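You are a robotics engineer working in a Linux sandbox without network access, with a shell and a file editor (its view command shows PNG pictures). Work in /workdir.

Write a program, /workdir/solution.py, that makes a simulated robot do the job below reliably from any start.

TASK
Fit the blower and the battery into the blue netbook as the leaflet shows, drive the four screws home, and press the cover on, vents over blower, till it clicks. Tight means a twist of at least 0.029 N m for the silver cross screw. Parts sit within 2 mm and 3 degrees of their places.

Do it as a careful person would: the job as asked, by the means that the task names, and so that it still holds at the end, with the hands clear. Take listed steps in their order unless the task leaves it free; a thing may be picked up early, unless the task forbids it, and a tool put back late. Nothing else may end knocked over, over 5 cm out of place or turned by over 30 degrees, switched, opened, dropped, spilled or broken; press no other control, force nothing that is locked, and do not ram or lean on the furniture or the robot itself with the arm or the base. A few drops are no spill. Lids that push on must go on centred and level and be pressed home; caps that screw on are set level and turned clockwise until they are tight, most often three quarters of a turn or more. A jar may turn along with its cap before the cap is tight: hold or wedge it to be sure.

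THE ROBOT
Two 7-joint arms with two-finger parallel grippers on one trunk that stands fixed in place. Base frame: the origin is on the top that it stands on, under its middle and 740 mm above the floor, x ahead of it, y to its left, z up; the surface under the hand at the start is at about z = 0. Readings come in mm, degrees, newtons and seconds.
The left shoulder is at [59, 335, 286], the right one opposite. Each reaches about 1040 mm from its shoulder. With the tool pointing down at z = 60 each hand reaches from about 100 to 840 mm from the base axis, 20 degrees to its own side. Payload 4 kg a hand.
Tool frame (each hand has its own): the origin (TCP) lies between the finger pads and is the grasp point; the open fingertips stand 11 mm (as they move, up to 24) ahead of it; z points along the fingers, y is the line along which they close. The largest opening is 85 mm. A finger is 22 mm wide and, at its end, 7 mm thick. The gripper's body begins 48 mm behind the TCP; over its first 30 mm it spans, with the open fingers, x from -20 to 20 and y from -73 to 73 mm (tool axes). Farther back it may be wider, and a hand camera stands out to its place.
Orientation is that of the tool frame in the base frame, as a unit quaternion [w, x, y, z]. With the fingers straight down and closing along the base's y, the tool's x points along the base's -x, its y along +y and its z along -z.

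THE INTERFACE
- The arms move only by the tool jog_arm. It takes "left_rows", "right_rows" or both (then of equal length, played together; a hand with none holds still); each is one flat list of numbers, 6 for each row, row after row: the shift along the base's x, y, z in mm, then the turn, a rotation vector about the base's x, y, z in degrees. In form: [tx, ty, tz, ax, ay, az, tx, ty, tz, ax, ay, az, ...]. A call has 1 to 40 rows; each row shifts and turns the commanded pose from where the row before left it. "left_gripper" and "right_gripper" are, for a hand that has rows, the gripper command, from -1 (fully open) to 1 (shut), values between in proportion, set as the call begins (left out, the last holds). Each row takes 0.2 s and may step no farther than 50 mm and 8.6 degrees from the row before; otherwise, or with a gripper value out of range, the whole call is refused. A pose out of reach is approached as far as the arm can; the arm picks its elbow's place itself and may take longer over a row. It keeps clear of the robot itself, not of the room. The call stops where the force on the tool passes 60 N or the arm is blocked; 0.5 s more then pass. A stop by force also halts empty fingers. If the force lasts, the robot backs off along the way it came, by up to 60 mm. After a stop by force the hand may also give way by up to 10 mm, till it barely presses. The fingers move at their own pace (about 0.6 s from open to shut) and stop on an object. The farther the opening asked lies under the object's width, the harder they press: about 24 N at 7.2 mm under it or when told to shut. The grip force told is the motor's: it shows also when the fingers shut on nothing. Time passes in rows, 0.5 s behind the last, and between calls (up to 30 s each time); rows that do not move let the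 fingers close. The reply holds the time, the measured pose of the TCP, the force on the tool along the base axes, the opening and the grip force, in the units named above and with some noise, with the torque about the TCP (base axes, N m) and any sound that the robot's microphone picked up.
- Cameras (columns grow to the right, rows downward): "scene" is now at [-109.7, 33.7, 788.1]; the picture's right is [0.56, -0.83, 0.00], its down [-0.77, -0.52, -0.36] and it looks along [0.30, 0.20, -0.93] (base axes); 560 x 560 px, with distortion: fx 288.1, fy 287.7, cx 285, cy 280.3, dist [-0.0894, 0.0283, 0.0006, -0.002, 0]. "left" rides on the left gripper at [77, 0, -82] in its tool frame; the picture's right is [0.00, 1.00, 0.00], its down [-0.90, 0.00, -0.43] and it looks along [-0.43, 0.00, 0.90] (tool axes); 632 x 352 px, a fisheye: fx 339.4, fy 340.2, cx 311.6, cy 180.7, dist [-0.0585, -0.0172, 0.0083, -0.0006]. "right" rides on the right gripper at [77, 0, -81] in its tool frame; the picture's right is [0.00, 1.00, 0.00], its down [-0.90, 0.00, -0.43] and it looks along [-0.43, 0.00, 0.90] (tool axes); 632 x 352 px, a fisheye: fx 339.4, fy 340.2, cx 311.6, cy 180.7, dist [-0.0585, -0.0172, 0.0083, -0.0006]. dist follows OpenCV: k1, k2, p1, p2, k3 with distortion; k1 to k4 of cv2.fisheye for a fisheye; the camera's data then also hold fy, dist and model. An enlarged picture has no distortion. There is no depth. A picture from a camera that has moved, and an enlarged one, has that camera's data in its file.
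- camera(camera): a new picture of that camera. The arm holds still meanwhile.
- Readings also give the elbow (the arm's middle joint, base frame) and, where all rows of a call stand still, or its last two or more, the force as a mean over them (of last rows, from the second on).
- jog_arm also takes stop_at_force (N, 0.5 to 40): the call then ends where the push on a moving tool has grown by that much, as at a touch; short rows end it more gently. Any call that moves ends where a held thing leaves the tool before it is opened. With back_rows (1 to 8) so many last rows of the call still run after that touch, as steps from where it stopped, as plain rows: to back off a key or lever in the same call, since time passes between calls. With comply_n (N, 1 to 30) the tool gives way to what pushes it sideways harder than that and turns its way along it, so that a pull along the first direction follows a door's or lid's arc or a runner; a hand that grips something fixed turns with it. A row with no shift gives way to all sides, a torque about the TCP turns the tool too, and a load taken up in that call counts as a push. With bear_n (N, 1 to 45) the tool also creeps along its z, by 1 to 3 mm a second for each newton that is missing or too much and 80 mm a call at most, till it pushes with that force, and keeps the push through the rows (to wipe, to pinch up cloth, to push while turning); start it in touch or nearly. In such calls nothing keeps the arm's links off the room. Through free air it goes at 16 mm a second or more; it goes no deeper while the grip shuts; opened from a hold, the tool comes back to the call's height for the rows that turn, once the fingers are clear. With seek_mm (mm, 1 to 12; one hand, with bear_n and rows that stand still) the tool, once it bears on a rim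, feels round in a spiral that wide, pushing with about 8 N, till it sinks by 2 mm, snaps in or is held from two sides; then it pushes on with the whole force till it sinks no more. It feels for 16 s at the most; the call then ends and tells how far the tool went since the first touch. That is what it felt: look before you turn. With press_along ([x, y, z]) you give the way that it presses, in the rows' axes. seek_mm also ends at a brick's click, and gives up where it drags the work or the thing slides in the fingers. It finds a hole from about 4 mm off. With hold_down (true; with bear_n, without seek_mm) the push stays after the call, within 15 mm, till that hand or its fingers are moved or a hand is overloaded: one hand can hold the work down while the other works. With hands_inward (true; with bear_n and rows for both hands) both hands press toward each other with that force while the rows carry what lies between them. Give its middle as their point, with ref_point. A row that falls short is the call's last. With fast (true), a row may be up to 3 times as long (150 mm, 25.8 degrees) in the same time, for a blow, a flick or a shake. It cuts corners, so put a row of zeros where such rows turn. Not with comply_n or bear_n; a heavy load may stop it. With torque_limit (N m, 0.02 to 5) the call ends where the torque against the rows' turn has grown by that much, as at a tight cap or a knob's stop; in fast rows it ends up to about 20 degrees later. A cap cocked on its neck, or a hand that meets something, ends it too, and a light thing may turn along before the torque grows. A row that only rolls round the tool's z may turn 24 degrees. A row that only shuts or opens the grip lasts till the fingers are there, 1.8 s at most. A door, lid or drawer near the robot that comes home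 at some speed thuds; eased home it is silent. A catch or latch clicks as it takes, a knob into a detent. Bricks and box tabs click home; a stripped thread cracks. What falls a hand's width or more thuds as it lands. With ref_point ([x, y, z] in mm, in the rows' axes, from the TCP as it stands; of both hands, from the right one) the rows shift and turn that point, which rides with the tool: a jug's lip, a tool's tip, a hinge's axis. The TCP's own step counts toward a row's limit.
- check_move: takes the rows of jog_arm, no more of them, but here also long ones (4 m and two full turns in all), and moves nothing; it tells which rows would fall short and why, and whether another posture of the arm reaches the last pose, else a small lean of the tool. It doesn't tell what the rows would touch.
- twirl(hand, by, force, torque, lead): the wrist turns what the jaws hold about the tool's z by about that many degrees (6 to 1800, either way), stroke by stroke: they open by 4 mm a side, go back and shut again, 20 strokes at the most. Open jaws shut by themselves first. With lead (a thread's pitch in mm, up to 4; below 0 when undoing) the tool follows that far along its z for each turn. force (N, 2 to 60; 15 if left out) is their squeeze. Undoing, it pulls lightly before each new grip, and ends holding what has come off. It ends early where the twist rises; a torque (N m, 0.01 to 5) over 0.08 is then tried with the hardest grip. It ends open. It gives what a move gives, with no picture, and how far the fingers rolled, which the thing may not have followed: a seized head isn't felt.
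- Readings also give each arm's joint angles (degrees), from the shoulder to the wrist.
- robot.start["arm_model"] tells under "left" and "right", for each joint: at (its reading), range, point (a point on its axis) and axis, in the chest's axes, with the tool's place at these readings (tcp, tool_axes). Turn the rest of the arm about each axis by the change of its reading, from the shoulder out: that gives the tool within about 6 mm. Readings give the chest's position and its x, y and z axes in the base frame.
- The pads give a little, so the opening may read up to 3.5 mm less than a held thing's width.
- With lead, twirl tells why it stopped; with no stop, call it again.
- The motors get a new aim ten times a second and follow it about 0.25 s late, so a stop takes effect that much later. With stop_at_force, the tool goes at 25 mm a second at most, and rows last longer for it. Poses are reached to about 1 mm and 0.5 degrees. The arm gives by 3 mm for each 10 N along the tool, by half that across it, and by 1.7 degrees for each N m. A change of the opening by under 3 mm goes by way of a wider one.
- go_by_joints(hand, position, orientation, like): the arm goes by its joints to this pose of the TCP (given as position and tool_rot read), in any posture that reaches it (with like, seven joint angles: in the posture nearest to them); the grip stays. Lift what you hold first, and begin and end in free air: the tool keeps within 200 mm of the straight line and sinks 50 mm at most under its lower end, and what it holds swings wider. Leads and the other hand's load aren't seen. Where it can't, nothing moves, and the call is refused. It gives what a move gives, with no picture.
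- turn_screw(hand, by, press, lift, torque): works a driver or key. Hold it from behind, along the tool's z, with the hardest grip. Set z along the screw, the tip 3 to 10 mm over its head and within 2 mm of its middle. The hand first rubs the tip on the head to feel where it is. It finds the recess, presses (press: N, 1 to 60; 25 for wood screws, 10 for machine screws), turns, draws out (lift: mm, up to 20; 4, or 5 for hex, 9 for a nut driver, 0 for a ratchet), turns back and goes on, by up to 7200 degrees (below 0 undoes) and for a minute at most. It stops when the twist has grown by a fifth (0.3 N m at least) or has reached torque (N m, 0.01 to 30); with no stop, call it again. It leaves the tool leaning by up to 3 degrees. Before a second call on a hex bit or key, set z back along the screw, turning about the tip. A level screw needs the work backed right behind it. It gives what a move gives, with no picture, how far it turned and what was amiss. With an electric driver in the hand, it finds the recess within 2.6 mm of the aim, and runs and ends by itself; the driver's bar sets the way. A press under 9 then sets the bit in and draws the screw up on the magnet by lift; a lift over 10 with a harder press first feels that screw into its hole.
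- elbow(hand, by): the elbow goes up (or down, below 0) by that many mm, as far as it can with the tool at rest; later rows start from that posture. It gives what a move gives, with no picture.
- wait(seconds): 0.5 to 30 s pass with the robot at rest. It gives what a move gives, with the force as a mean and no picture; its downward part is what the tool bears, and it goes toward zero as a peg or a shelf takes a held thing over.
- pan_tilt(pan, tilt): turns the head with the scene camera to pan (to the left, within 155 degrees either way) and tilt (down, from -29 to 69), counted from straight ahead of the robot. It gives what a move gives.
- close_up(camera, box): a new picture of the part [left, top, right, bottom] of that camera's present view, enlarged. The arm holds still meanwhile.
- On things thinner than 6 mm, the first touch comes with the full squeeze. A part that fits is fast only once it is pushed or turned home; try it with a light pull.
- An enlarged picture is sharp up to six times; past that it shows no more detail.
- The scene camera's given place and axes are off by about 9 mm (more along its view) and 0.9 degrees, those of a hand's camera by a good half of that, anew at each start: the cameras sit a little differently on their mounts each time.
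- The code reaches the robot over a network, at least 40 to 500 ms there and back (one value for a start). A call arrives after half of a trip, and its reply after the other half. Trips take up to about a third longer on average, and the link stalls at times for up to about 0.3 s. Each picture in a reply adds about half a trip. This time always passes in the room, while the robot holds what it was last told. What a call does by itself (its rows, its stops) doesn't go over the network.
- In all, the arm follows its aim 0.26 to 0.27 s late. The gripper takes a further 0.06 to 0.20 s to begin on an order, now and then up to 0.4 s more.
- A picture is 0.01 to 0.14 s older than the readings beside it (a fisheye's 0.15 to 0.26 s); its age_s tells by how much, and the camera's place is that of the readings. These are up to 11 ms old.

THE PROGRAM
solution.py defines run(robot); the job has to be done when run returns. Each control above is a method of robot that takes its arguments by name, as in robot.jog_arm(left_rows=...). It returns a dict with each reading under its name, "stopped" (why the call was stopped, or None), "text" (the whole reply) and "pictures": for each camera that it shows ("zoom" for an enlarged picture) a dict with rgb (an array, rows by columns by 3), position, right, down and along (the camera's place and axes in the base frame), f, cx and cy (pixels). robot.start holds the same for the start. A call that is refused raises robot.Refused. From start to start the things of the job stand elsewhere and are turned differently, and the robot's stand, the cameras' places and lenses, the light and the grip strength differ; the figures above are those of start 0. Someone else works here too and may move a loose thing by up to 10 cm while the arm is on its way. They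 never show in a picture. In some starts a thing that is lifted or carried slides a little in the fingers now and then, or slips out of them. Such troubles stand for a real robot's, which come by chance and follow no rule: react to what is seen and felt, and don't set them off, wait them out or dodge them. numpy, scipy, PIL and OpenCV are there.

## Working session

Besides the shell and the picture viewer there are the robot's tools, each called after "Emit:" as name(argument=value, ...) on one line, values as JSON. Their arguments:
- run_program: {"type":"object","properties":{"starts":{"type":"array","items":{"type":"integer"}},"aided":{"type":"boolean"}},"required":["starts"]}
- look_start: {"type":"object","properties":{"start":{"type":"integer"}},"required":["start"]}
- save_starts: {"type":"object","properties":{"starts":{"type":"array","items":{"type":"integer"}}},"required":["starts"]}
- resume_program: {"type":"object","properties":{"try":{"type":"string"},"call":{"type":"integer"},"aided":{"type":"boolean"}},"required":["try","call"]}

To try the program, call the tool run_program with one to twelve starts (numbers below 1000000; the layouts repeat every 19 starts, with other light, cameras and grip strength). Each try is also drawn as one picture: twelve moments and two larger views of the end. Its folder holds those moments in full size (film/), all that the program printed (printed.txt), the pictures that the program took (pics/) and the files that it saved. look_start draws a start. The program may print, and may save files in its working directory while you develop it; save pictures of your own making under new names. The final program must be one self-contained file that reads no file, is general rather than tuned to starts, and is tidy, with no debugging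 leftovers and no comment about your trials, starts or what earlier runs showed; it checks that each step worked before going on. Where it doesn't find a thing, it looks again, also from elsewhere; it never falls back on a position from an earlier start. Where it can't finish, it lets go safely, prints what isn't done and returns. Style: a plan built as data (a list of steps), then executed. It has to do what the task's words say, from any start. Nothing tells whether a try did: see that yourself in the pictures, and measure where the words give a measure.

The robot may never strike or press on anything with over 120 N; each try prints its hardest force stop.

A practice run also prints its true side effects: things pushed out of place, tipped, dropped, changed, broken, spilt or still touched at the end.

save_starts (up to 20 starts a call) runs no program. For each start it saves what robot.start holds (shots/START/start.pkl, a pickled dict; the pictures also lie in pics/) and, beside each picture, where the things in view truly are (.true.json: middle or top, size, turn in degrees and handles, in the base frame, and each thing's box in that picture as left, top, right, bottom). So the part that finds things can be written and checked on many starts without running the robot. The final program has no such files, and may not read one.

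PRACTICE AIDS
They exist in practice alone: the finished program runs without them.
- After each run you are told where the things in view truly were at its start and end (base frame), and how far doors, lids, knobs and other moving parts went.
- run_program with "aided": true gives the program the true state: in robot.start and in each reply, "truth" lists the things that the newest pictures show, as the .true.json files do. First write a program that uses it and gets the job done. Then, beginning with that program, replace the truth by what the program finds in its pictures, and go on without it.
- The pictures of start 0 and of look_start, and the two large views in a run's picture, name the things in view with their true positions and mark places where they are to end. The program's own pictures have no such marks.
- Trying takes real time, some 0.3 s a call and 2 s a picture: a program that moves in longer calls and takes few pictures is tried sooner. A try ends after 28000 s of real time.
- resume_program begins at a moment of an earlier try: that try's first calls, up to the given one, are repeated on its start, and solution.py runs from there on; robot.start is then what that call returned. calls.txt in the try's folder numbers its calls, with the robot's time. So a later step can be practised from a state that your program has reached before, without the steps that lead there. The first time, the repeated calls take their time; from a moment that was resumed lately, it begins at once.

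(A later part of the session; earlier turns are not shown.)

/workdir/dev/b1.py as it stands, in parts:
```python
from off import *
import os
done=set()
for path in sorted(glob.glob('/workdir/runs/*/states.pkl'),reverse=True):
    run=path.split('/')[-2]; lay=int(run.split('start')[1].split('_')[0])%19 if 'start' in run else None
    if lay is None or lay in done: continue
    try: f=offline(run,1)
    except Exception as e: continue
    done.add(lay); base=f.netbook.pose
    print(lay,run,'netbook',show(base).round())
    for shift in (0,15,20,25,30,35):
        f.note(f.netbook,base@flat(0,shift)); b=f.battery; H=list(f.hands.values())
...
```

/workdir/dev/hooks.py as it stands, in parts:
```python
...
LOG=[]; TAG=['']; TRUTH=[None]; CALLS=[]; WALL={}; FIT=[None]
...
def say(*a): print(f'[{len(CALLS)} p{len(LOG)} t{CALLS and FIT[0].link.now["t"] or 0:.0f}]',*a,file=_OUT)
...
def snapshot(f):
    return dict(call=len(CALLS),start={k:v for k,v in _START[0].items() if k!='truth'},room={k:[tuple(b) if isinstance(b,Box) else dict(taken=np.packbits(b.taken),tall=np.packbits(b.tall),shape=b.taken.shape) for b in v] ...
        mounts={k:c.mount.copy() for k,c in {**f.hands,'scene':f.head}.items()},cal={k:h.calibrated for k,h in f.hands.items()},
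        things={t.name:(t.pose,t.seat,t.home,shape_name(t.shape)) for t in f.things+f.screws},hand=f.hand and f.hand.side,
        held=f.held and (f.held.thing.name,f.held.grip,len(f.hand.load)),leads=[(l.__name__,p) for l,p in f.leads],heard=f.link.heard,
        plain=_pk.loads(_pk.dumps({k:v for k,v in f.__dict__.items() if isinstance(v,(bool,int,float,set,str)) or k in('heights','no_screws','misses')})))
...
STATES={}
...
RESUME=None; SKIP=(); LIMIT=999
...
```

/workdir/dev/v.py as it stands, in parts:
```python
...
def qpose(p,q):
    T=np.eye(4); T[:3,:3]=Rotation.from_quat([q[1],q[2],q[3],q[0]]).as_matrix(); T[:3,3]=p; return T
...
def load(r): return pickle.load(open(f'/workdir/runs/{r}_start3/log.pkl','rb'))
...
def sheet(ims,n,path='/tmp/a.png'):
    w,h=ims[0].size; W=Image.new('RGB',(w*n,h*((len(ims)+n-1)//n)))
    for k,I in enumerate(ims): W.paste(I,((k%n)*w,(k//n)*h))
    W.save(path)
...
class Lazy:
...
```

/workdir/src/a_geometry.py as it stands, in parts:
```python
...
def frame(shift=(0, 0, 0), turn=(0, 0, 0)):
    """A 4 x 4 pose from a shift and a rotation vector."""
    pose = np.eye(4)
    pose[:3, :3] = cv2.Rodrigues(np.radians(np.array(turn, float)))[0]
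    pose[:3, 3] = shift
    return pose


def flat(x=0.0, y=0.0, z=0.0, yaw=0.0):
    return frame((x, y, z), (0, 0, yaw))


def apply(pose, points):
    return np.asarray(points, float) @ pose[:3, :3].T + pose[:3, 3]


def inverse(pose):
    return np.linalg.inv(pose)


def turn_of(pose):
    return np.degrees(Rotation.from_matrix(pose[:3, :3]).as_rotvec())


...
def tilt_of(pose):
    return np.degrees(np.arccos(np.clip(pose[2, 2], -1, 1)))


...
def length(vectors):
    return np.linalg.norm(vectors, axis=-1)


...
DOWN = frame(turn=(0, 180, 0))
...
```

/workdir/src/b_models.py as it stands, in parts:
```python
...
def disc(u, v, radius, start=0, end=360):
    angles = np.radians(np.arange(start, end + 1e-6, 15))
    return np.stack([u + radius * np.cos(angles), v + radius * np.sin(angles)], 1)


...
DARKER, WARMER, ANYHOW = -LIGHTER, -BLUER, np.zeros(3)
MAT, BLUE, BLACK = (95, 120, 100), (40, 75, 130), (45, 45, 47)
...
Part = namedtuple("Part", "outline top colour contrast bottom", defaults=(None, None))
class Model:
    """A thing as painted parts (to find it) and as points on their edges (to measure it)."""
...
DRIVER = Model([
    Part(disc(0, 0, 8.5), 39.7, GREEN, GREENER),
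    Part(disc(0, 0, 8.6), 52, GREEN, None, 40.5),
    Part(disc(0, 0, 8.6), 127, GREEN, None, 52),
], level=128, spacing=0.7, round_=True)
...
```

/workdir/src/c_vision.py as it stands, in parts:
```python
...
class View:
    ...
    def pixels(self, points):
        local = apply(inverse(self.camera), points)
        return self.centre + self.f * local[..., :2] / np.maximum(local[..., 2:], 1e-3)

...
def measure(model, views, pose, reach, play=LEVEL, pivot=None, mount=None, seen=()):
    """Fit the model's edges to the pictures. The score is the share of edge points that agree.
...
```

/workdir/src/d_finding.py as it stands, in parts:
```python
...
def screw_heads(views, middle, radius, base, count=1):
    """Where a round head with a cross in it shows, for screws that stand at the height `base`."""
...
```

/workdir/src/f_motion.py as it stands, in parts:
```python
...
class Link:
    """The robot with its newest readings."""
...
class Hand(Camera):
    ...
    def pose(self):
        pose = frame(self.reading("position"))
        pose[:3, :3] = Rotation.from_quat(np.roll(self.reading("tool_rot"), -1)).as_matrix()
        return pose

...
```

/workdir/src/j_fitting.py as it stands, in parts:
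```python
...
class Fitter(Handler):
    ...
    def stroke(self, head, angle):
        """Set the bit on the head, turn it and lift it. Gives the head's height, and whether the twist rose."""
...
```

```bash
cd /workdir/dev; ls; cat hooks.py; cat off.py v.py pv.py strokes.py r.py
```

```text
am3.py
b1.py
b2.py
base.py
c1.py
c2.py
c3.py
c4.py
cl.py
d1.py
d2.py
d3.py
data.py
drops.pkl
dsp.py
e1.py
e10.py
e11.py
e12.py
e13.py
e14.py
e15.py
e16.py
e17.py
e18.py
e2.py
e3.py
e4.py
e5.py
e6.py
e7.py
e8.py
e9.py
hooks.py
kin.py
lm.py
m1.py
m2.py
m3.py
mock.py
off.py
pm.py
pv.py
r.py
refine.py
s1.py
s10.py
s2.pkl
s2.py
s3.py
s4.py
s5.py
s6.py
s7.py
s8.py
s9.py
slides.py
strokes.py
t1.py
t10.py
t2.py
t3.py
t4.py
t5.py
t6.py
t7.py
t8.py
t9.py
v.py
x1.py
x2.py
x3.py

# ======== development hooks ========
import pickle as _pk, time as _time, traceback as _tb, os as _os, sys as _sys
LOG=[]; TAG=['']; TRUTH=[None]; CALLS=[]; WALL={}; FIT=[None]
_T0=_time.time()
_look=Camera.look
def _logged(self,point,radius,at_load=False):
    v=_look(self,point,radius,at_load)
    if v is not None:
        d=dict(rgb=cv2.imencode('.png',v.rgb.astype(np.uint8))[1].tobytes(),f=v.f,centre=v.centre,carrier=v.carrier,aim=v.aim,mount=v.mount.copy(),
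               clear=cv2.imencode('.png',v.clear)[1].tobytes(),cam=self.name,t=self.link.now['t'],point=np.array(point,float),radius=radius,
               tag=TAG[0]+':'+'<'.join(_sys._getframe(i).f_code.co_name for i in (2,3,4)),truth=TRUTH[0],call=len(CALLS))
        if self.name!='scene':
            d.update(tool=self.pose,opening=self.opening)
            if FIT[0] and FIT[0].held: d['held']=(FIT[0].held.thing.name,FIT[0].held.grip)
        LOG.append(d); v.index=len(LOG)-1
    return v
Camera.look=_logged
_call=Link.call; _SEEN={}
def _called(self,control,**a):
    t=_time.time()
    try: r=_call(self,control,**a)
    except Stuck as e:
        say('   !! REFUSED',control,str(e)[-70:],*([a['hand'],'from',np.round(self.now[a['hand']+'_joint angles']).tolist(),'to',np.round(a['like']).tolist(),np.round(a['position']).tolist()] if control=='go_by_joints' else [])); raise
    w=WALL.setdefault(control,[0,0]); w[0]+=1; w[1]+=_time.time()-t
    if r.get('truth'):
        TRUTH[0]=r['truth']
        for t in r['truth']:
            seen=_SEEN.setdefault(t['name'],[]); c=np.array(t['centre'])
            if not any(length(c-o)<3 and abs(t.get('tilt',0)-tl)<8 for o,tl in seen):
                if len(CALLS)>45 and not (FIT[0].held and FIT[0].held.thing.name.split()[0] in t['name'] and length(FIT[0].held_pose[:2,3]-c[:2])<25): say('   TRUE',t['name'],t['centre'],t['yaw'],t.get('tilt'),'(first)' if not seen else '')
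                seen.append((c,t.get('tilt',0)))
    CALLS.append((control,{k:np.array(v) if isinstance(v,np.ndarray) else v for k,v in a.items()},{k:v for k,v in r.items() if k not in('pictures','truth','arm_model')},TAG[0]))
    for l in r['text'].splitlines():
        if any(k in l for k in('heard','leant','left the tool','blocked')): say('   !!',control,l[:150])
    return r
Link.call=_called
_OUT=open('trace.txt','w',buffering=1)
def say(*a): print(f'[{len(CALLS)} p{len(LOG)} t{CALLS and FIT[0].link.now["t"] or 0:.0f}]',*a,file=_OUT)
def show(T): return np.round(np.r_[T[:3,3],yaw_of(T),tilt_of(T)],1).tolist()
def brief(x):
    if isinstance(x,Fit): return f'Fit({show(x.pose)} {x.score:.2f} {x.shown:.2f})'
    if isinstance(x,Sighting): return f'Head({show(x.pose)[:3]} {x.ring:.2f} {x.cross:.2f})'
    if isinstance(x,Grasp): return f'Grasp({x.hand.side} {show(x.hold@inverse(DOWN))} {x.posture.round().tolist()} {x.score:.0f})'
    if isinstance(x,Driving): return f'Driving({brief(x.stance)} {x.stroke})'
    if isinstance(x,Stance) and x.posture is None: return 'Stance(None)'
    if isinstance(x,Stance): return f'Stance({show(x.pose@inverse(DOWN))} {None if x.posture is None else x.posture.round().tolist()} {x.score:.0f})'
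    if isinstance(x,(Thing,)): return x.name
    if isinstance(x,Shape): return str(shape_name(x))
    if isinstance(x,Hand): return x.side
    if isinstance(x,View): return f'p{x.index}'
    if isinstance(x,Model): return [k for k,v in globals().items() if v is x][0]
    if isinstance(x,np.ndarray): return str(show(x)) if x.shape==(4,4) else str(np.round(x,1).tolist())
    if isinstance(x,(list,tuple)): return '['+' '.join(brief(y) for y in x[:6])+']'
    if isinstance(x,(float,np.floating)): return f'{x:.2f}'
    return str(x)
_depth=[0]
def watch(owner,name,args=9,inner=False):
    f=owner[name] if isinstance(owner,dict) else getattr(owner,name)
    def g(*a,**k):
        quiet=_depth[0]>0; _depth[0]+=not inner
        try: r=f(*a,**k)
        finally: _depth[0]-=not inner
        b=a if isinstance(owner,dict) else a[1:]
        if not quiet: say(' ',name,*[brief(x) for x in b[:args]],'->',brief(r))
        return r
    if isinstance(owner,dict): owner[name]=g
    else: setattr(owner,name,g)
for _n,_k in (('search',2),('fit_lying',2),('measure',2),('screw_heads',0),('specks',0),('fallen_driver',0)): watch(globals(),_n,_k)
for _n,_k in (('best_grasp',1),('driving',2),('free_place',1),('screws_in',3)): watch(Fitter,_n,_k)
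for _n,_k in (('feel',2),('take',1),('hold',2),('sits',1),('lower_fingers',2),('make_way',1)): watch(Fitter,_n,_k,True)
_jog=Hand.jog
def _jogged(self,rows,**o):
    r=_jog(self,rows,**o)
    if 'bear_n' in o or self.side+'_gripper' in o or (o.get('stop_at_force')==4 and r['stopped']):
        h=FIT[0].held
        say('  jog',{k:v for k,v in o.items() if k!='ref_point'},show(FIT[0].held_pose if h else self.pose),'j3,7',self.posture[[2,6]].round().tolist(),'open',self.opening,r[self.side+'_contact_force'],r[self.side+'_torque'],(r['stopped'] or '')[:60])
    return r
Hand.jog=_jogged
_cmd=Hand.command
def _cmded(self,control,**a):
    r=_cmd(self,control,**a)
    if control=='turn_screw':
        h=FIT[0].held; say('  turn',a['by'],'->',r.get('turned'),r['stopped'],show(FIT[0].held_pose),self.posture.round().tolist(),'open',self.opening)
    return r
Hand.command=_cmded

SHAPES={k:v for k,v in list(globals().items()) if isinstance(v,Shape)}
def shape_name(x): return next((k for k,v in SHAPES.items() if v is x),None)
def snapshot(f):
    return dict(call=len(CALLS),start={k:v for k,v in _START[0].items() if k!='truth'},room={k:[tuple(b) if isinstance(b,Box) else dict(taken=np.packbits(b.taken),tall=np.packbits(b.tall),shape=b.taken.shape) for b in v] for k,v in f.room.items()},
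        mounts={k:c.mount.copy() for k,c in {**f.hands,'scene':f.head}.items()},cal={k:h.calibrated for k,h in f.hands.items()},
        things={t.name:(t.pose,t.seat,t.home,shape_name(t.shape)) for t in f.things+f.screws},hand=f.hand and f.hand.side,
        held=f.held and (f.held.thing.name,f.held.grip,len(f.hand.load)),leads=[(l.__name__,p) for l,p in f.leads],heard=f.link.heard,
        plain=_pk.loads(_pk.dumps({k:v for k,v in f.__dict__.items() if isinstance(v,(bool,int,float,set,str)) or k in('heights','no_screws','misses')})))
_START=[None]
def _unbox(b):
    if not isinstance(b,dict): return Box(*b)
    t=Terrain.__new__(Terrain); un=lambda a:np.unpackbits(a)[:np.prod(b['shape'])].reshape(b['shape'])>0
    t.chart=Chart([],Terrain.LOW,Terrain.HIGH,0,Terrain.SCALE); t.tall=un(b['tall']); t.mark(un(b['taken'])); return t
def restore(robot,S,now=None):
    now=now or robot.start; robot.start=S['start']; f=_Fitter(robot); f.link.now=now
    f.room.clear(); f.room.update({k.replace('foot',"screwdriver's foot") if k=='foot' else k:[_unbox(b) for b in v] for k,v in S['room'].items()})
    for k,c in {**f.hands,'scene':f.head}.items(): c.mount[:]=S['mounts'][k]
    for k,h in f.hands.items(): h.calibrated=S['cal'][k]
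    by={t.name:t for t in f.things}; by['foot']=f.foot
    for n,v in S['things'].items():
        if n not in by: by[n]=Thing(n,SCREW_STANDS); f.screws.append(by[n])
        t=by[n]; t.pose,t.seat=v[:2]
        if len(v)>2: t.home=v[2]; t.shape=SHAPES.get(v[3],t.shape)
    for n,p in S.get('screws',()): t=Thing(n,SCREW_STANDS); t.pose=p; f.screws.append(t)
    f.numbers=itertools.count(50); f.hand=f.hands.get(S['hand']); f.__dict__.update(S['plain'])
    if 'leads' not in S: f.heights={}; f.looked=True; del f.__dict__['clicked']
    f.leads=[(getattr(f,n),p) for n,p in S.get('leads',())]; f.link.heard=S.get('heard','')
    if S['held']:
        f.hold(by[S['held'][0]],S['held'][1])
        if len(S['held'])>2 and not S['held'][2]: f.hand.load=NO_LOAD
    return f
STATES={}
_make_plan=make_plan; _run=run; _Fitter=Fitter
RESUME=None; SKIP=(); LIMIT=999
class Halt(BaseException): pass
def make_plan(f):
    FIT[0]=f
    def wrap(step):
        def action():
            n=len(STATES)
            if n>=LIMIT: raise Halt()
            TAG[0]=str(n); STATES[n]=snapshot(f); say('STEP',n,step.words,'| screws',[(shape_name(s.shape)[6:8],*show(s.pose)[:3]) for s in f.screws],{k:round(float(v),1) for k,v in f.heights.items()})
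            try: return step.action()
            except Exception as e:
                say('TROUBLE' if isinstance(e,Trouble) else 'CRASH',repr(e),'at',' < '.join(x.name for x in _tb.extract_tb(e.__traceback__)[::-1] if x.name not in('g','action')))
                if not isinstance(e,Trouble): say(_tb.format_exc())
                raise
        return step._replace(action=action)
    return [wrap(s) for s in _make_plan(f) if not any(w in s.words for w in SKIP)]
def run(robot):
    global Fitter
    TRUTH[0]=robot.start.get('truth'); _START[0]=robot.start
    if RESUME:
        S=_pk.load(open(f'/workdir/runs/{RESUME[0]}/states.pkl','rb'))[RESUME[1]]; _START[0]=S['start']; f=restore(robot,S); Fitter=lambda robot: f
    try: _run(robot)
    except Halt: say('HALT')
    except Exception as e:
        say('CRASH',_tb.format_exc()); print('CRASH',repr(e)[:100])
    finally:
        say('END wall',round(_time.time()-_T0),'cpu',round(_time.process_time()),{k:(n,round(t)) for k,(n,t) in WALL.items()})
        _pk.dump((LOG,CALLS),open('log.pkl','wb')); _pk.dump(STATES,open('states.pkl','wb'))
from v import *
import types,re
_h=open('/workdir/dev/hooks.py').read()
import pickle as _pk
_Fitter=Fitter
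exec(_h[_h.index('SHAPES={'):_h.index('def snapshot')]); exec(_h[_h.index('def _unbox'):_h.index('STATES={}')])
class Rob:
    Refused=RuntimeError
def offline(run,step):
    S=pickle.load(open(f'/workdir/runs/{run}/states.pkl','rb'))[step]
    L,C=pickle.load(open(f'/workdir/runs/{run}/log.pkl','rb'))
    return restore(Rob(),S,[c[2] for c in C[:S['call']] if 'left_position' in c[2]][-1] if S['call'] else S['start'])
def why(f,hand,pose,opening,touching):
    q,sp=hand.linkage.solve(pose,0); room=dict(f.room); out={}
    for k,v in room.items():
        f.room.clear(); f.room[k]=v; out[k]=round(float(hand.clearance(q,opening,touching=touching,alone=True)[0]))
    f.room.clear(); base=hand.clearance(q,opening,alone=True)[0]; f.room.update(room)
    return q[0].round(),sp.round(),round(base),{k:v for k,v in out.items() if v<min(8,base-1)}
import sys,pickle,glob,numpy as np,cv2,time
from PIL import Image,ImageDraw
for f in sorted(glob.glob('/workdir/src/[a-y]_*.py')): exec(compile(open(f).read(),f,'exec'))
np.set_printoptions(precision=2,suppress=True,linewidth=170)
def qpose(p,q):
    T=np.eye(4); T[:3,:3]=Rotation.from_quat([q[1],q[2],q[3],q[0]]).as_matrix(); T[:3,3]=p; return T
MOUNT={'left':np.zeros(6),'right':np.zeros(6),'scene':np.zeros(6)}
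def oldview(p):
    if p['cam']=='scene':
        c=np.eye(4); c[:3,3]=p['position']; return View(p,c,MOUNT['scene'])
    T=qpose(p['tcp'],p['quat']); v=View(p,T@flat(77.2,0,-81.4),MOUNT[p['cam']]); v.tool=T; return v
def load(r): return pickle.load(open(f'/workdir/runs/{r}_start3/log.pkl','rb'))
def overlay(view,model,pose,size=None,reach=0.8,text=''):
    im=(255*(view.rgb/255)**0.7); im[view.clear==0]*=(1,0.6,0.6); k=2
    I=Image.fromarray(im.astype(np.uint8)).resize((im.shape[1]*k,)*2,Image.BICUBIC); d=ImageDraw.Draw(I)
    if model is not None:
      m=match_edges(model,pose,view,reach)
      for u,f,o in zip(view.pixels(apply(pose,m.points)),m.found,m.offsets):
        x,y=(u+0.5)*k; d.ellipse([x-2,y-2,x+2,y+2],fill=(0,255,0) if f and abs(o)<1 else (255,0,0))
    if size: I=I.resize((size,size),Image.LANCZOS)
    ImageDraw.Draw(I).text((3,3),text,fill=(255,255,0))
    return I
def sheet(ims,n,path='/tmp/a.png'):
    w,h=ims[0].size; W=Image.new('RGB',(w*n,h*((len(ims)+n-1)//n)))
    for k,I in enumerate(ims): W.paste(I,((k%n)*w,(k//n)*h))
    W.save(path)
def show(T): return np.r_[T[:3,3],yaw_of(T),tilt_of(T)]
class Lazy:
    def __init__(s,L,mounts): s.L,s.mounts=L,mounts
    def __len__(s): return len(s.L)
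    def __getitem__(s,i):
        if isinstance(i,slice): return [s[k] for k in range(len(s.L))[i]]
        d=s.L[i]; v=View.__new__(View); v.__dict__.update(d); v.index=i
        v.rgb=cv2.imdecode(np.frombuffer(d['rgb'],np.uint8),1).astype(np.float32); v.clear=cv2.imdecode(np.frombuffer(d['clear'],np.uint8),0)
        if s.mounts is not None: v.mount=s.mounts[d['cam']]
        return v
def loadlog(run,mounts=None):
    L,C=pickle.load(open(glob.glob(f'/workdir/runs/{run}')[0]+'/log.pkl','rb')); return Lazy(L,mounts),C
def truth_of(V,name):
    T=[]
    for v in V:
        for t in v.truth or []:
            if t['name']==name and not any(np.linalg.norm(np.subtract(t['centre'],u['centre']))<3 for u in T): T.append(t)
    return T
from v import *
# pv.py run size ncols idx...
V,C=loadlog(sys.argv[1]); size=int(sys.argv[2])
ims=[]
for i in sys.argv[4:]:
    v=V[int(i)]; I=overlay(v,None,None,size,text=f'{i} {v.tag}'); ims.append(I)
sheet(ims,int(sys.argv[3]))
import sys,pickle,numpy as np,re
for run in sys.argv[1:]:
    print(run); line=''
    for l in open(f'/workdir/runs/{run}/trace.txt'):
        if 'STEP' in l and 'drive' in l or 'STEP 11' in l: print(line); line=l.strip()[:24]+' '
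        if not line: continue
        m=re.search(r"jog \{.*torque_limit.*\} \[([^\]]*)\].*open \S+ \[([^\]]*)\] \[[^\]]*\] (.*)",l)
        if m:
            p=eval(m[1]); F=eval(m[2]); line+=f" z{p[2]:.1f}F{np.hypot(F[0],F[1]):.0f}{'T' if 'torque' in m[3] else '!' if m[3].strip() else ''}"
        m=re.search(r"hold screwdriver \[([^\]]*)\]",l)
        if m: p=eval(m[1]); line+=f" ({180-p[4]:.1f})"
        if 'feel' in l: line+=' G'+l.split('->')[1].strip()
        if 'TROUBLE' in l: line+=' '+l.split('TROUBLE')[1][:60].strip()
        if 'STEP 11' in l: break
def _run(robot):
    f=Fitter(robot); FIT[0]=f; TAG[0]='x'
    rng=np.random.default_rng(int(abs(robot.start['right_position'][0]*10+robot.start['left_position'][1]*1000)))
    f.look_round()
    try: f.fit_part(f.battery)
    except Trouble as e: say('TROUBLE',e); f.recover()
    def truths(word): return [t for t in TRUTH[0] if t['name']==word]
    seen=[]
    def drop(thing,place,height,word):
        h=f.hand; f.carry(place); f.hold_at(flat(z=height)@place@frame(turn=(*rng.normal(size=2)*4,0)),2)
        at=f.held_pose; h.fingers(h.opening+12); f.held=None; h.lift(40)
        if thing in f.screws: f.screws.remove(thing)
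        h.face(at[:3,3]*(1,1,0),380); h.look(at[:3,3]*(1,1,0),260)
        T=[t for t in truths(word) if all(length(np.subtract(t['centre'][:2],s))>3 for s in seen+[s.pose[:2,3] for s in f.screws])]
        if not T: say('DROP',word,'not seen'); return
        t=min(T,key=lambda t:length(t['centre'][:2]-at[:2,3])); c=np.array(t['centre']); seen.append(c[:2])
        say('DROP',word,'from',show(at),'netbook uv',apply(inverse(f.netbook.pose),at[:3,3]).round()[:2],'->',apply(inverse(f.netbook.pose),c).round(),'moved',round(length(c[:2]-at[:2,3])),'tilt',t['tilt'])
        TAG[0]='drop'
        if thing is f.driver:
            h.face(c,170); h.look(c,90); h.face(c,260,30); h.look(c,90)
        else:
            h.face(c,170); h.look(c,21); p=c+(*rng.uniform(-30,30,2),0); h.face(p,170); h.look(p,45)
        TAG[0]='x'
    for k in range(4):
        try:
            if k<2: place=f.netbook.pose@flat(rng.uniform(-110,110),rng.uniform(-65,0),19)
            else: place=f.netbook.pose@flat(rng.uniform(-100,100),-140 if k==2 else -100,0); place=f.free_place(f.screws[0],lambda p:True) if f.screws else place
            f.pick_screw(place); drop(f.held.thing,place,(25,50,25,70)[k],'silver cross screw')
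        except Exception as e: say('TROUBLE',repr(e)); f.held=None; f.hand.fingers(30); f.recover()
    try:
        f.take_driver(1)
        place=f.netbook.pose@flat(rng.uniform(-110,110),rng.uniform(-65,0),19) if rng.random()<0.6 else flat(*f.foot.pose[:2,3],0)@flat(-60,30)
        drop(f.driver,place,rng.uniform(25,60),'green cross screwdriver')
    except Exception as e: say('TROUBLE',repr(e))
```

```bash
cd /workdir; ls -la runs/045_start101 | head -20; ls runs/045_start101/pics | head; du -sh runs; df -h . | tail -1
```

```text
total 390700
drwxr-xr-x   4 agent agent      4096 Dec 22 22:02 .
drwxr-xr-x 134 agent agent      4096 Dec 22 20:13 ..
-rw-r--r--   1 agent agent     65280 Jan  1  1970 calls.txt
drwxr-xr-x   2 agent agent      4096 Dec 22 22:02 film
-rw-r--r--   1 agent agent   1049262 Jan  1  1970 film.png
-rw-r--r--   1 agent agent 390902601 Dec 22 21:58 log.pkl
drwxr-xr-x   2 agent agent     69632 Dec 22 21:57 pics
-rw-r--r--   1 agent agent        20 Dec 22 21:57 printed.txt
-rw-r--r--   1 agent agent    131778 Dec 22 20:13 solution.py
-rw-r--r--   1 agent agent   7680149 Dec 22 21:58 states.pkl
-rw-r--r--   1 agent agent    132779 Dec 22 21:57 trace.txt
000_left.json
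000_left.png
000_right.json
000_right.png
000_scene.json
000_scene.png
010_scene.json
010_scene.png
011_zoom.json
011_zoom.png
7.0G	runs
/dev/vda        252G  8.5G   73G  11% /
```

```bash
cd /workdir/dev; python3 - <<'E'
import re
s=open('hooks.py').read()
s=s.replace("LOG.append(d); v.index=len(LOG)-1","_pk.dump(d,_PICS); _PICS.flush(); LOG.append(None); v.index=len(LOG)-1")
s=s.replace("_T0=_time.time()\n","_T0=_time.time(); _PICS=open('pics.bin','wb')\n")
s=s.replace("""{k:v for k,v in r.items() if k not in('pictures','truth','arm_model')},TAG[0]))
""","""{k:v for k,v in r.items() if k not in('pictures','truth','arm_model')},TAG[0])); _pk.dump(CALLS[-1],_CALLS); _CALLS.flush(); CALLS[-1]=None
""")
s=s.replace("_call=Link.call; _SEEN={}","_call=Link.call; _SEEN={}; _CALLS=open('calls.bin','wb')")
s=s.replace("STATES[n]=snapshot(f); say(","_pk.dump(snapshot(f),_STATES); _STATES.flush(); STATES[n]=None; say(")
s=s.replace("STATES={}\n","STATES={}\n_STATES=open('states.bin','wb')\ndef _stream(path):\n    f=open(path,'rb')\n    while f.peek(1): yield _pk.load(f)\n")
s=s.replace("S=_pk.load(open(f'/workdir/runs/{RESUME[0]}/states.pkl','rb'))[RESUME[1]];","_p=f'/workdir/runs/{RESUME[0]}/states'; S=(list(_stream(_p+'.bin')) if _os.path.exists(_p+'.bin') else _pk.load(open(_p+'.pkl','rb')))[RESUME[1]];")
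s=s.replace("        _pk.dump((LOG,CALLS),open('log.pkl','wb')); _pk.dump(STATES,open('states.pkl','wb'))\n","")
s=s.replace("'cpu',round(_time.process_time()),","'cpu',round(_time.process_time()),'MB',__import__('resource').getrusage(0).ru_maxrss//1024,")
open('hooks.py','w').write(s)
s=open('v.py').read()
s=s.replace("""def loadlog(run,mounts=None):
    L,C=pickle.load(open(glob.glob(f'/workdir/runs/{run}')[0]+'/log.pkl','rb')); return Lazy(L,mounts),C""","""import os
def stream(path):
    f=open(path,'rb'); out=[]
    try:
        while f.peek(1): out.append(pickle.load(f))
    except Exception: pass
    return out
def loadlog(run,mounts=None):
    d=glob.glob(f'/workdir/runs/{run}')[0]
    L,C=(stream(d+'/pics.bin'),stream(d+'/calls.bin')) if os.path.exists(d+'/pics.bin') else pickle.load(open(d+'/log.pkl','rb')); return Lazy(L,mounts),C""")
open('v.py','w').write(s)
s=open('off.py').read()
s=s.replace("""    S=pickle.load(open(f'/workdir/runs/{run}/states.pkl','rb'))[step]
    L,C=pickle.load(open(f'/workdir/runs/{run}/log.pkl','rb'))
""","""    d=f'/workdir/runs/{run}'
    if os.path.exists(d+'/states.bin'): S,C=stream(d+'/states.bin')[step],stream(d+'/calls.bin')
    else: S=pickle.load(open(d+'/states.pkl','rb'))[step]; L,C=pickle.load(open(d+'/log.pkl','rb'))
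""")
open('off.py','w').write(s)
E
python3 pv.py 045_start101 500 3 106 116 119 122 163 165; grep -n "END" ../runs/045*/trace.txt | cut -c1-330
```

```text
../runs/045_start101/trace.txt:1387:[2804 p925 t5523] END wall 6284 cpu 517 {'go_by_joints': (1076, 1949), 'pan_tilt': (31, 38), 'camera': (31, 34), 'close_up': (925, 1125), 'wait': (352, 373), 'jog_arm': (389, 2041)}
../runs/045_start103/trace.txt:867:[1430 p247 t2961] END wall 3603 cpu 197 {'go_by_joints': (623, 908), 'pan_tilt': (1, 1), 'camera': (1, 1), 'close_up': (247, 342), 'wait': (220, 599), 'jog_arm': (338, 1344)}
../runs/045_start104/trace.txt:468:[720 p142 t1418] END wall 2089 cpu 142 {'go_by_joints': (287, 381), 'pan_tilt': (2, 1), 'camera': (2, 2), 'close_up': (142, 569), 'wait': (103, 97), 'jog_arm': (184, 672)}
../runs/045_start107/trace.txt:761:[1214 p187 t2338] END wall 2911 cpu 136 {'go_by_joints': (538, 734), 'pan_tilt': (1, 0), 'camera': (1, 1), 'close_up': (187, 222), 'wait': (166, 140), 'jog_arm': (321, 1596)}
../runs/045_start109/trace.txt:1199:[2889 p1244 t4900] END wall 5605 cpu 718 {'go_by_joints': (1019, 2309), 'pan_tilt': (49, 58), 'camera': (49, 52), 'close_up': (1244, 1395), 'wait': (343, 314), 'jog_arm': (185, 540)}
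../runs/045_start110/trace.txt:696:[1058 p176 t2145] END wall 2726 cpu 122 {'go_by_joints': (460, 678), 'pan_tilt': (1, 1), 'camera': (1, 1), 'close_up': (176, 221), 'wait': (155, 138), 'jog_arm': (265, 1350)}
../runs/045_start111/trace.txt:534:[885 p148 t2038] END wall 2675 cpu 109 {'go_by_joints': (370, 549), 'pan_tilt': (1, 1), 'camera': (1, 1), 'close_up': (148, 199), 'wait': (127, 127), 'jog_arm': (238, 1479)}
../runs/045_start115/trace.txt:694:[1102 p210 t2258] END wall 3073 cpu 254 {'go_by_joints': (462, 1092), 'pan_tilt': (1, 1), 'camera': (1, 1), 'close_up': (210, 269), 'wait': (174, 164), 'jog_arm': (254, 1064)}
../runs/045_start119/trace.txt:579:[922 p159 t1746] END wall 2485 cpu 108 {'go_by_joints': (372, 428), 'pan_tilt': (1, 1), 'camera': (1, 1), 'close_up': (159, 178), 'wait': (138, 114), 'jog_arm': (251, 1450)}
```

View /tmp/a.png

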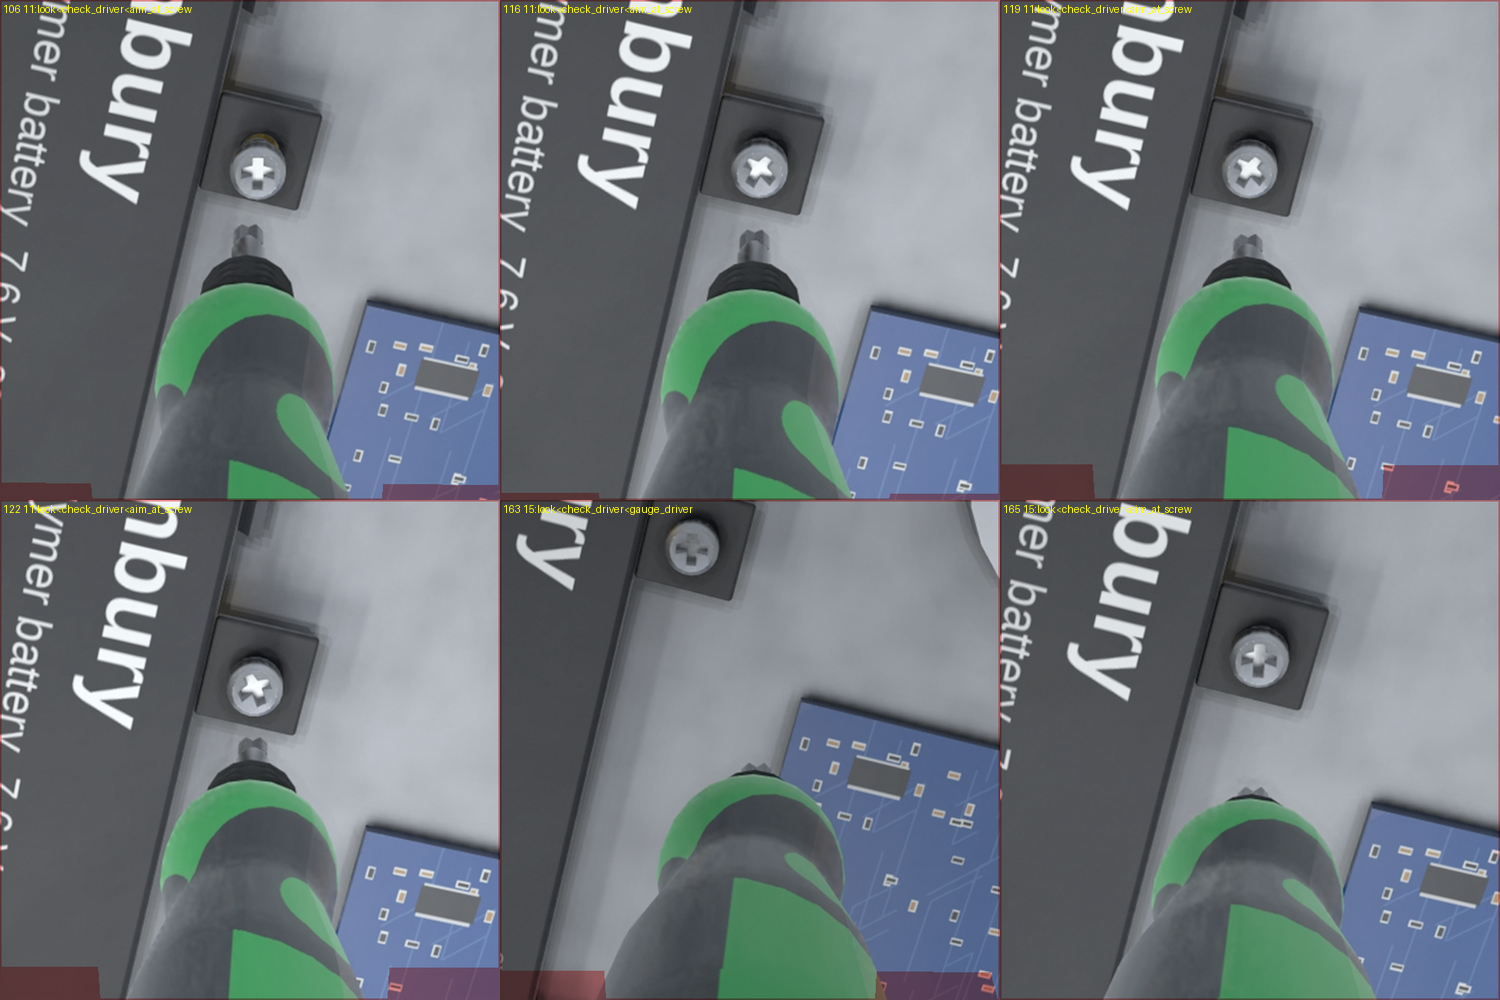

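```bash
cd /workdir/dev; cat > g1.py <<'E'
from v import *
import gc
out=[]
for run in sorted(glob.glob('/workdir/runs/04[45]_*/log.pkl')):
    L,C=pickle.load(open(run,'rb')); name=run.split('/')[-2]; n=0
    for i,d in enumerate(L):
        if 'check_driver' in d['tag'] and 'held' in d:
            d=dict(d,run=name,idx=i)
            # the next stroke's end
            for c in C[d['call']:d['call']+5]:
                if c[0]=='jog_arm' and 'torque_limit' in c[1]:
                    r=c[2]; s=d['cam']; d['stroke']=(qpose(r[s+'_position'],r[s+'_tool_rot']),r[s+'_contact_force'],r['stopped']); break
            out.append(d); n+=1
    print(name,n); del L,C; gc.collect()
pickle.dump(out,open('/tmp/drv.pkl','wb'))
for d in out[:400:40]: print(d['run'],d['idx'],d['tag'],[t for t in d['truth'] or [] if t['name'].endswith('screwdriver')])
E
python3 g1.py
```

```text
044_start104 0
044_start105 0
044_start106 0
044_start108 0
044_start110 0
044_start111 0
044_start116 0
044_start118 0
045_start101 113
045_start103 107
045_start104 46
045_start107 85
045_start109 34
045_start110 60
045_start111 66
045_start115 69
045_start119 77
045_start101 65 8:look<check_driver<gauge_driver [{'name': 'green cross screwdriver', 'centre': [248.0, 387.0, 108.0], 'size': [21.0, 21.0, 128.0], 'yaw': 154.0, 'tilt': 8, 'foot_top_z': [43.0, 174.0]}]
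045_start101 116 11:look<check_driver<aim_at_screw [{'name': 'green cross screwdriver', 'centre': [229.0, 359.0, 101.0], 'size': [21.0, 21.0, 128.0], 'yaw': -32.0, 'tilt': 1, 'foot_top_z': [37.0, 166.0]}]
045_start101 884 32:look<check_driver<gauge_driver [{'name': 'green cross screwdriver', 'centre': [241.0, 258.0, 109.0], 'size': [21.0, 21.0, 128.0], 'yaw': 17.0, 'tilt': 1, 'foot_top_z': [45.0, 173.0]}]
045_start103 131 26:look<check_driver<aim_at_screw [{'name': 'green cross screwdriver', 'centre': [230.0, 411.0, 102.0], 'size': [21.0, 21.0, 128.0], 'yaw': -48.0, 'tilt': 4, 'foot_top_z': [38.0, 167.0]}]
045_start103 172 27:look<check_driver<aim_at_screw [{'name': 'green cross screwdriver', 'centre': [268.0, 362.0, 100.0], 'size': [21.0, 21.0, 128.0], 'yaw': -78.0, 'tilt': 2, 'foot_top_z': [35.0, 164.0]}]
045_start103 220 31:look<check_driver<aim_at_screw [{'name': 'green cross screwdriver', 'centre': [227.0, 194.0, 103.0], 'size': [21.0, 21.0, 128.0], 'yaw': -124.0, 'tilt': 3, 'foot_top_z': [38.0, 167.0]}]
045_start104 101 9:look<check_driver<aim_at_screw [{'name': 'green cross screwdriver', 'centre': [267.0, 62.0, 104.0], 'size': [21.0, 21.0, 128.0], 'yaw': 94.0, 'tilt': 1, 'foot_top_z': [40.0, 168.0]}]
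045_start107 100 18:look<check_driver<gauge_driver [{'name': 'green cross screwdriver', 'centre': [280.0, 282.0, 106.0], 'size': [21.0, 21.0, 128.0], 'yaw': -76.0, 'tilt': 1, 'foot_top_z': [42.0, 170.0]}]
045_start107 142 20:look<check_driver<aim_at_screw [{'name': 'green cross screwdriver', 'centre': [268.0, 140.0, 100.0], 'size': [21.0, 21.0, 128.0], 'yaw': -91.0, 'tilt': 2, 'foot_top_z': [36.0, 164.0]}]
045_start109 95 22:look<check_driver<aim_at_screw [{'name': 'green cross screwdriver', 'centre': [224.0, 307.0, 102.0], 'size': [21.0, 21.0, 128.0], 'yaw': 19.0, 'tilt': 2, 'foot_top_z': [38.0, 166.0]}]
```

```bash
cd /workdir/dev; cat > g2.py <<'E'
from v import *
D=pickle.load(open('/tmp/drv.pkl','rb')); V=Lazy(D,None)
ims=[]
for k in (3,40,130,230,300,380,450,520):
    v=V[k]; T=v.tool@v.held[1]
    c=v.pixels(apply(T,(0,0,18))); s=int(len(v.rgb)*0.19); c=c.astype(int)
    im=(255*(v.rgb/255)**0.6).astype(np.uint8)[max(c[1]-s-20,0):c[1]+s-20,max(c[0]-s,0):c[0]+s]
    I=Image.fromarray(im).resize((400,400),Image.BICUBIC); ImageDraw.Draw(I).text((3,3),f'{v.run} {v.idx}',fill=(255,255,0)); ims.append(I)
sheet(ims,4)
print([ (d['run'],d['idx']) for d in D if tilt_of(d['held'][1]@DOWN)>25][:20])
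E
python3 g2.py
```

```text
[('045_start101', 867), ('045_start101', 873), ('045_start109', 621)]
```

View /tmp/a.png

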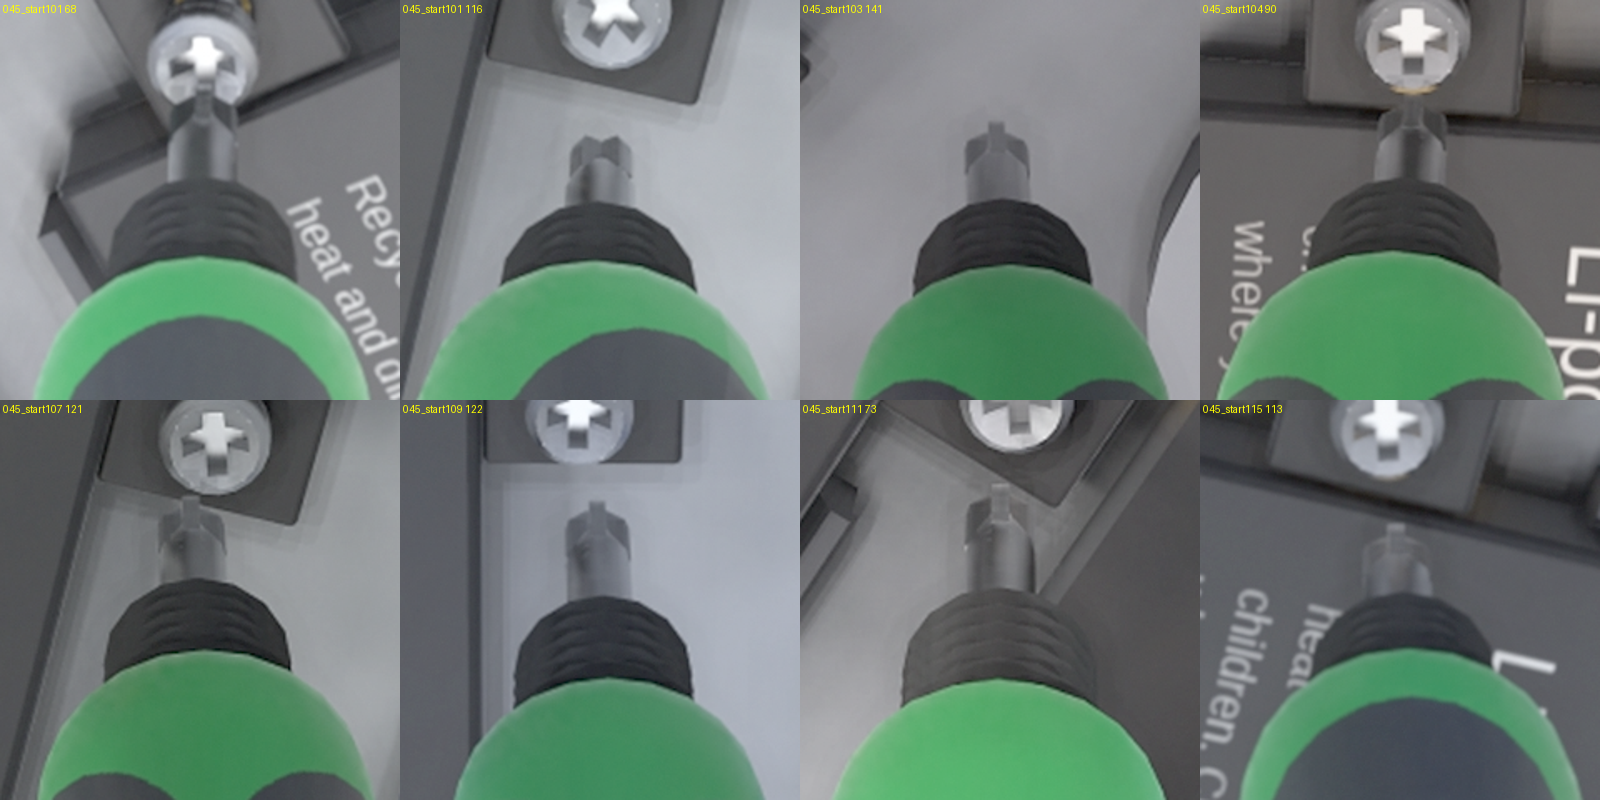

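```bash
cd /workdir/dev; cat > g3.py <<'E'
from v import *
D=pickle.load(open('/tmp/drv.pkl','rb')); V=Lazy(D,None)
def collar(r,s): return Model([Part(disc(0,0,r),s,BLACK,DARKER),Part(disc(0,0,r+0.1),39,BLACK,None,s+0.8),*[p._replace(contrast=None,bottom=p.bottom or 39.7) for p in DRIVER.parts[1:]]],128,0.4,True)
def two(v,M,reach=5):
    T=v.tool@v.held[1]; pivot=v.tool@flat(z=8)
    f=measure(DRIVER,[v],T,3,(0,0.3,0,0.3,4,0),pivot)
    end=v.tool@frame(apply(inverse(v.tool)@f.pose,(0,0,39.7))+(8.5,0,0))
    g=max((measure(M,[v],end@frame(turn=(0,s,0))@inverse(end)@f.pose,1.5,(0,0,0,0.5,4,0),end) for s in (-7,0,7)),key=lambda f:f.score*f.shown)
    return f,g
if __name__=='__main__':
  idx=[k for k,d in enumerate(D) if tilt_of(d['held'][1]@DOWN)<25][::12]
  for r in (4.3,4.6,4.9):
   for s in (19,):
    M=collar(r,s); R=[]
    for k in idx:
        v=V[k]; f,g=two(v,M); t=[t for t in v.truth if t['name'].endswith('screwdriver')][0]
        R.append((f.score,g.score,g.shown,tilt_of(f.pose)-t['tilt'],tilt_of(g.pose)-t['tilt'],length(apply(f.pose,(0,0,64))[:2]-t['centre'][:2]),length(apply(g.pose,(0,0,64))[:2]-t['centre'][:2]),(inverse(v.tool)@g.pose)[0,3]-(inverse(v.tool)@f.pose)[0,3]))
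    R=np.array(R); print(r,s,np.median(R,0),R.std(0),np.percentile(R[:,1],[0,5,20]))
E
python3 g3.py
```

```text
4.3 19 [ 0.89  0.67  0.6  -0.78  0.9   0.77  0.91 -1.81] [0.02 0.06 0.06 1.95 1.95 0.99 0.72 1.24] [0.41 0.6  0.64]
4.6 19 [ 0.89  0.71  0.57 -0.78  1.78  0.77  1.19 -2.31] [0.02 0.07 0.06 1.95 2.06 0.99 0.7  1.25] [0.37 0.62 0.67]
4.9 19 [ 0.89  0.85  0.57 -0.78  2.63  0.77  1.52 -2.85] [0.02 0.08 0.05 1.95 2.31 0.99 0.74 1.26] [0.42 0.76 0.82]
```

```bash
cd /workdir/dev; cat > g4.py <<'E'
from g3 import *
idx=[k for k,d in enumerate(D) if 'stroke' in d and 'aim_at' in d['tag']][::4]
heads={}
for k in idx:
    v=V[k]; h=screw_heads([v],apply(v.tool@v.held[1],(0,0,-13)),4,(v.tool@v.held[1])[2,3]-13-12); heads[k]=h[0].pose[:3,3] if h else None
for r,s in ((4.9,20),(5.1,20.5),(5.3,21)):
    M=collar(r,s); R=[]
    for k in idx:
        if heads[k] is None: continue
        v=V[k]; f,g=two(v,M); t=[t for t in v.truth if t['name'].endswith('screwdriver')][0]; E=v.stroke[0]
        e=[((E@inverse(v.tool)@x.pose)[:2,3]-heads[k][:2])@E[:2,0] for x in (f,g)]
        R.append((f.score,g.score,g.shown,tilt_of(f.pose)-t['tilt'],tilt_of(g.pose)-t['tilt'],*e))
    R=np.array(R); print(r,s,len(R),np.median(R,0),R.std(0),np.percentile(R[:,1],[0,5,20]),np.percentile(R[:,5:],[5,25,75,95],0).T)
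E
python3 g4.py
```

```text
4.9 20 121 [ 0.89  0.88  0.57 -0.76  1.51  0.72 -1.24] [0.02 0.05 0.05 1.33 1.2  1.25 0.87] [0.68 0.78 0.83] [[-0.93 -0.03  1.43  2.28]
 [-2.3  -1.7  -0.82 -0.06]]
5.1 20.5 121 [ 0.89  0.89  0.56 -0.76  1.67  0.72 -1.34] [0.02 0.04 0.05 1.33 1.25 1.25 0.86] [0.74 0.78 0.86] [[-0.93 -0.03  1.43  2.28]
 [-2.3  -1.77 -0.97 -0.11]]
5.3 21 121 [ 0.89  0.9   0.56 -0.76  1.9   0.72 -1.45] [0.02 0.04 0.05 1.33 1.29 1.25 0.86] [0.71 0.79 0.87] [[-0.93 -0.03  1.43  2.28]
 [-2.44 -1.91 -1.15 -0.27]]
```

```bash
cd /workdir/dev; cat > g4.py <<'E'
from g3 import *
idx=[k for k,d in enumerate(D) if 'stroke' in d and 'aim_at' in d['tag']][::3]
heads={}
for k in idx:
    v=V[k]; h=screw_heads([v],apply(v.tool@v.held[1],(0,0,-13)),4,(v.tool@v.held[1])[2,3]-13-12); heads[k]=h[0].pose[:3,3] if h else None
for r,s in ((5.1,22),(5.1,23)):
    M=collar(r,s); R=[]; runs=[]
    for k in idx:
        if heads[k] is None: continue
        v=V[k]; f,g=two(v,M); t=[t for t in v.truth if t['name'].endswith('screwdriver')][0]; E=v.stroke[0]
        e=[((E@inverse(v.tool)@x.pose)[:2,3]-heads[k][:2])@E[:2,0] for x in (f,g)]
        ey=((E@inverse(v.tool)@g.pose)[:2,3]-heads[k][:2])@E[:2,1]
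        sw=turn_of(inverse(v.tool)@g.pose@DOWN)[1]; sh=apply(inverse(v.tool)@g.pose,(0,0,98))[0]
        R.append((f.score,g.score,g.shown,tilt_of(f.pose)-t['tilt'],tilt_of(g.pose)-t['tilt'],*e,ey,sw,sh)); runs.append(v.run)
    R=np.array(R); runs=np.array(runs); print(r,s,len(R),np.median(R,0),R.std(0),np.percentile(R[:,1],[0,5,20]),np.percentile(R[:,5:7],[5,25,75,95],0).T)
    for u in np.unique(runs): print('  ',u,np.median(R[runs==u,3:],0),R[runs==u,3:].std(0))
E
python3 g4.py
```

```text
5.1 22 161 [ 0.89  0.89  0.56 -0.78  0.25  0.72 -0.24  0.16 -0.42  1.91] [0.02 0.03 0.05 1.47 0.55 1.62 0.92 0.86 1.48 2.23] [0.77 0.8  0.86] [[-1.05 -0.05  1.57  2.39]
 [-1.34 -0.61  0.09  0.85]]
   045_start101 [-1.26  0.25  1.55 -0.36  0.25 -1.03  2.82] [2.5  0.45 3.23 1.81 1.86 2.29 3.63]
   045_start103 [-1.8   0.49  1.58 -0.35  0.33 -0.3   3.34] [1.05 0.3  0.8  0.45 0.37 0.37 0.71]
   045_start104 [-0.31  0.59  1.07 -0.1  -0.23 -0.77  0.82] [0.44 0.3  0.8  0.67 0.47 0.22 0.42]
   045_start107 [-0.88 -0.44 -0.05  0.32  0.43 -1.18 -0.25] [0.77 0.43 0.45 0.53 0.27 1.19 0.68]
   045_start109 [-0.69  0.71  1.21 -0.07 -0.    0.06  2.21] [0.97 0.32 0.62 0.48 0.34 1.73 0.42]
   045_start110 [-0.52 -0.37 -0.84 -0.38  0.31 -1.49 -1.24] [1.1  0.64 0.55 0.43 0.2  0.89 0.28]
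   045_start111 [-0.13  0.21  0.26 -0.69  0.05  0.18  1.32] [0.53 0.56 0.5  0.61 0.38 0.69 0.83]
   045_start115 [-1.67  0.33  1.46 -0.31 -0.08  0.15  2.85] [0.66 0.31 0.51 0.43 0.31 0.16 0.67]
   045_start119 [-0.59 -0.35  0.54 -0.25  0.02 -0.78 -0.19] [1.21 0.5  0.95 0.61 0.34 1.29 1.81]
5.1 23 161 [ 0.89  0.89  0.56 -0.78 -0.2   0.72  0.61  0.17  0.27  0.51] [0.02 0.03 0.05 1.47 0.62 1.62 0.92 0.87 1.48 2.28] [0.75 0.81 0.86] [[-1.05 -0.05  1.57  2.39]
 [-0.45  0.24  0.95  1.53]]
   045_start101 [-1.26 -0.75  1.55  0.52  0.26  0.29  1.58] [2.5  0.41 3.23 1.85 1.86 2.49 3.81]
   045_start103 [-1.8  -0.65  1.58  0.52  0.29  0.5   2.05] [1.05 0.37 0.8  0.45 0.38 0.38 0.7 ]
   045_start104 [-0.31 -0.11  1.07  0.77 -0.18  0.26 -0.45] [0.44 0.59 0.8  0.66 0.46 0.19 0.4 ]
   045_start107 [-0.88  0.53 -0.05  1.16  0.42 -0.26 -1.51] [0.77 0.25 0.45 0.54 0.27 1.19 0.71]
   045_start109 [-0.69 -0.29  1.21  0.77 -0.05  0.8   0.97] [0.97 0.72 0.62 0.43 0.36 1.92 0.41]
   045_start110 [-0.52  0.42 -0.84  0.52  0.32 -0.25 -2.49] [1.1  0.55 0.55 0.44 0.22 0.93 0.25]
   045_start111 [-0.13  0.34  0.26  0.27  0.08  1.   -0.11] [0.53 0.57 0.5  0.55 0.39 0.73 0.79]
   045_start115 [-1.67 -0.71  1.46  0.43 -0.24  0.06  1.67] [0.66 0.33 0.51 0.41 0.32 0.13 0.55]
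   045_start119 [-0.59  0.23  0.54  0.51  0.04  0.02 -1.31] [1.21 0.41 0.95 0.6  0.34 1.31 1.76]
```

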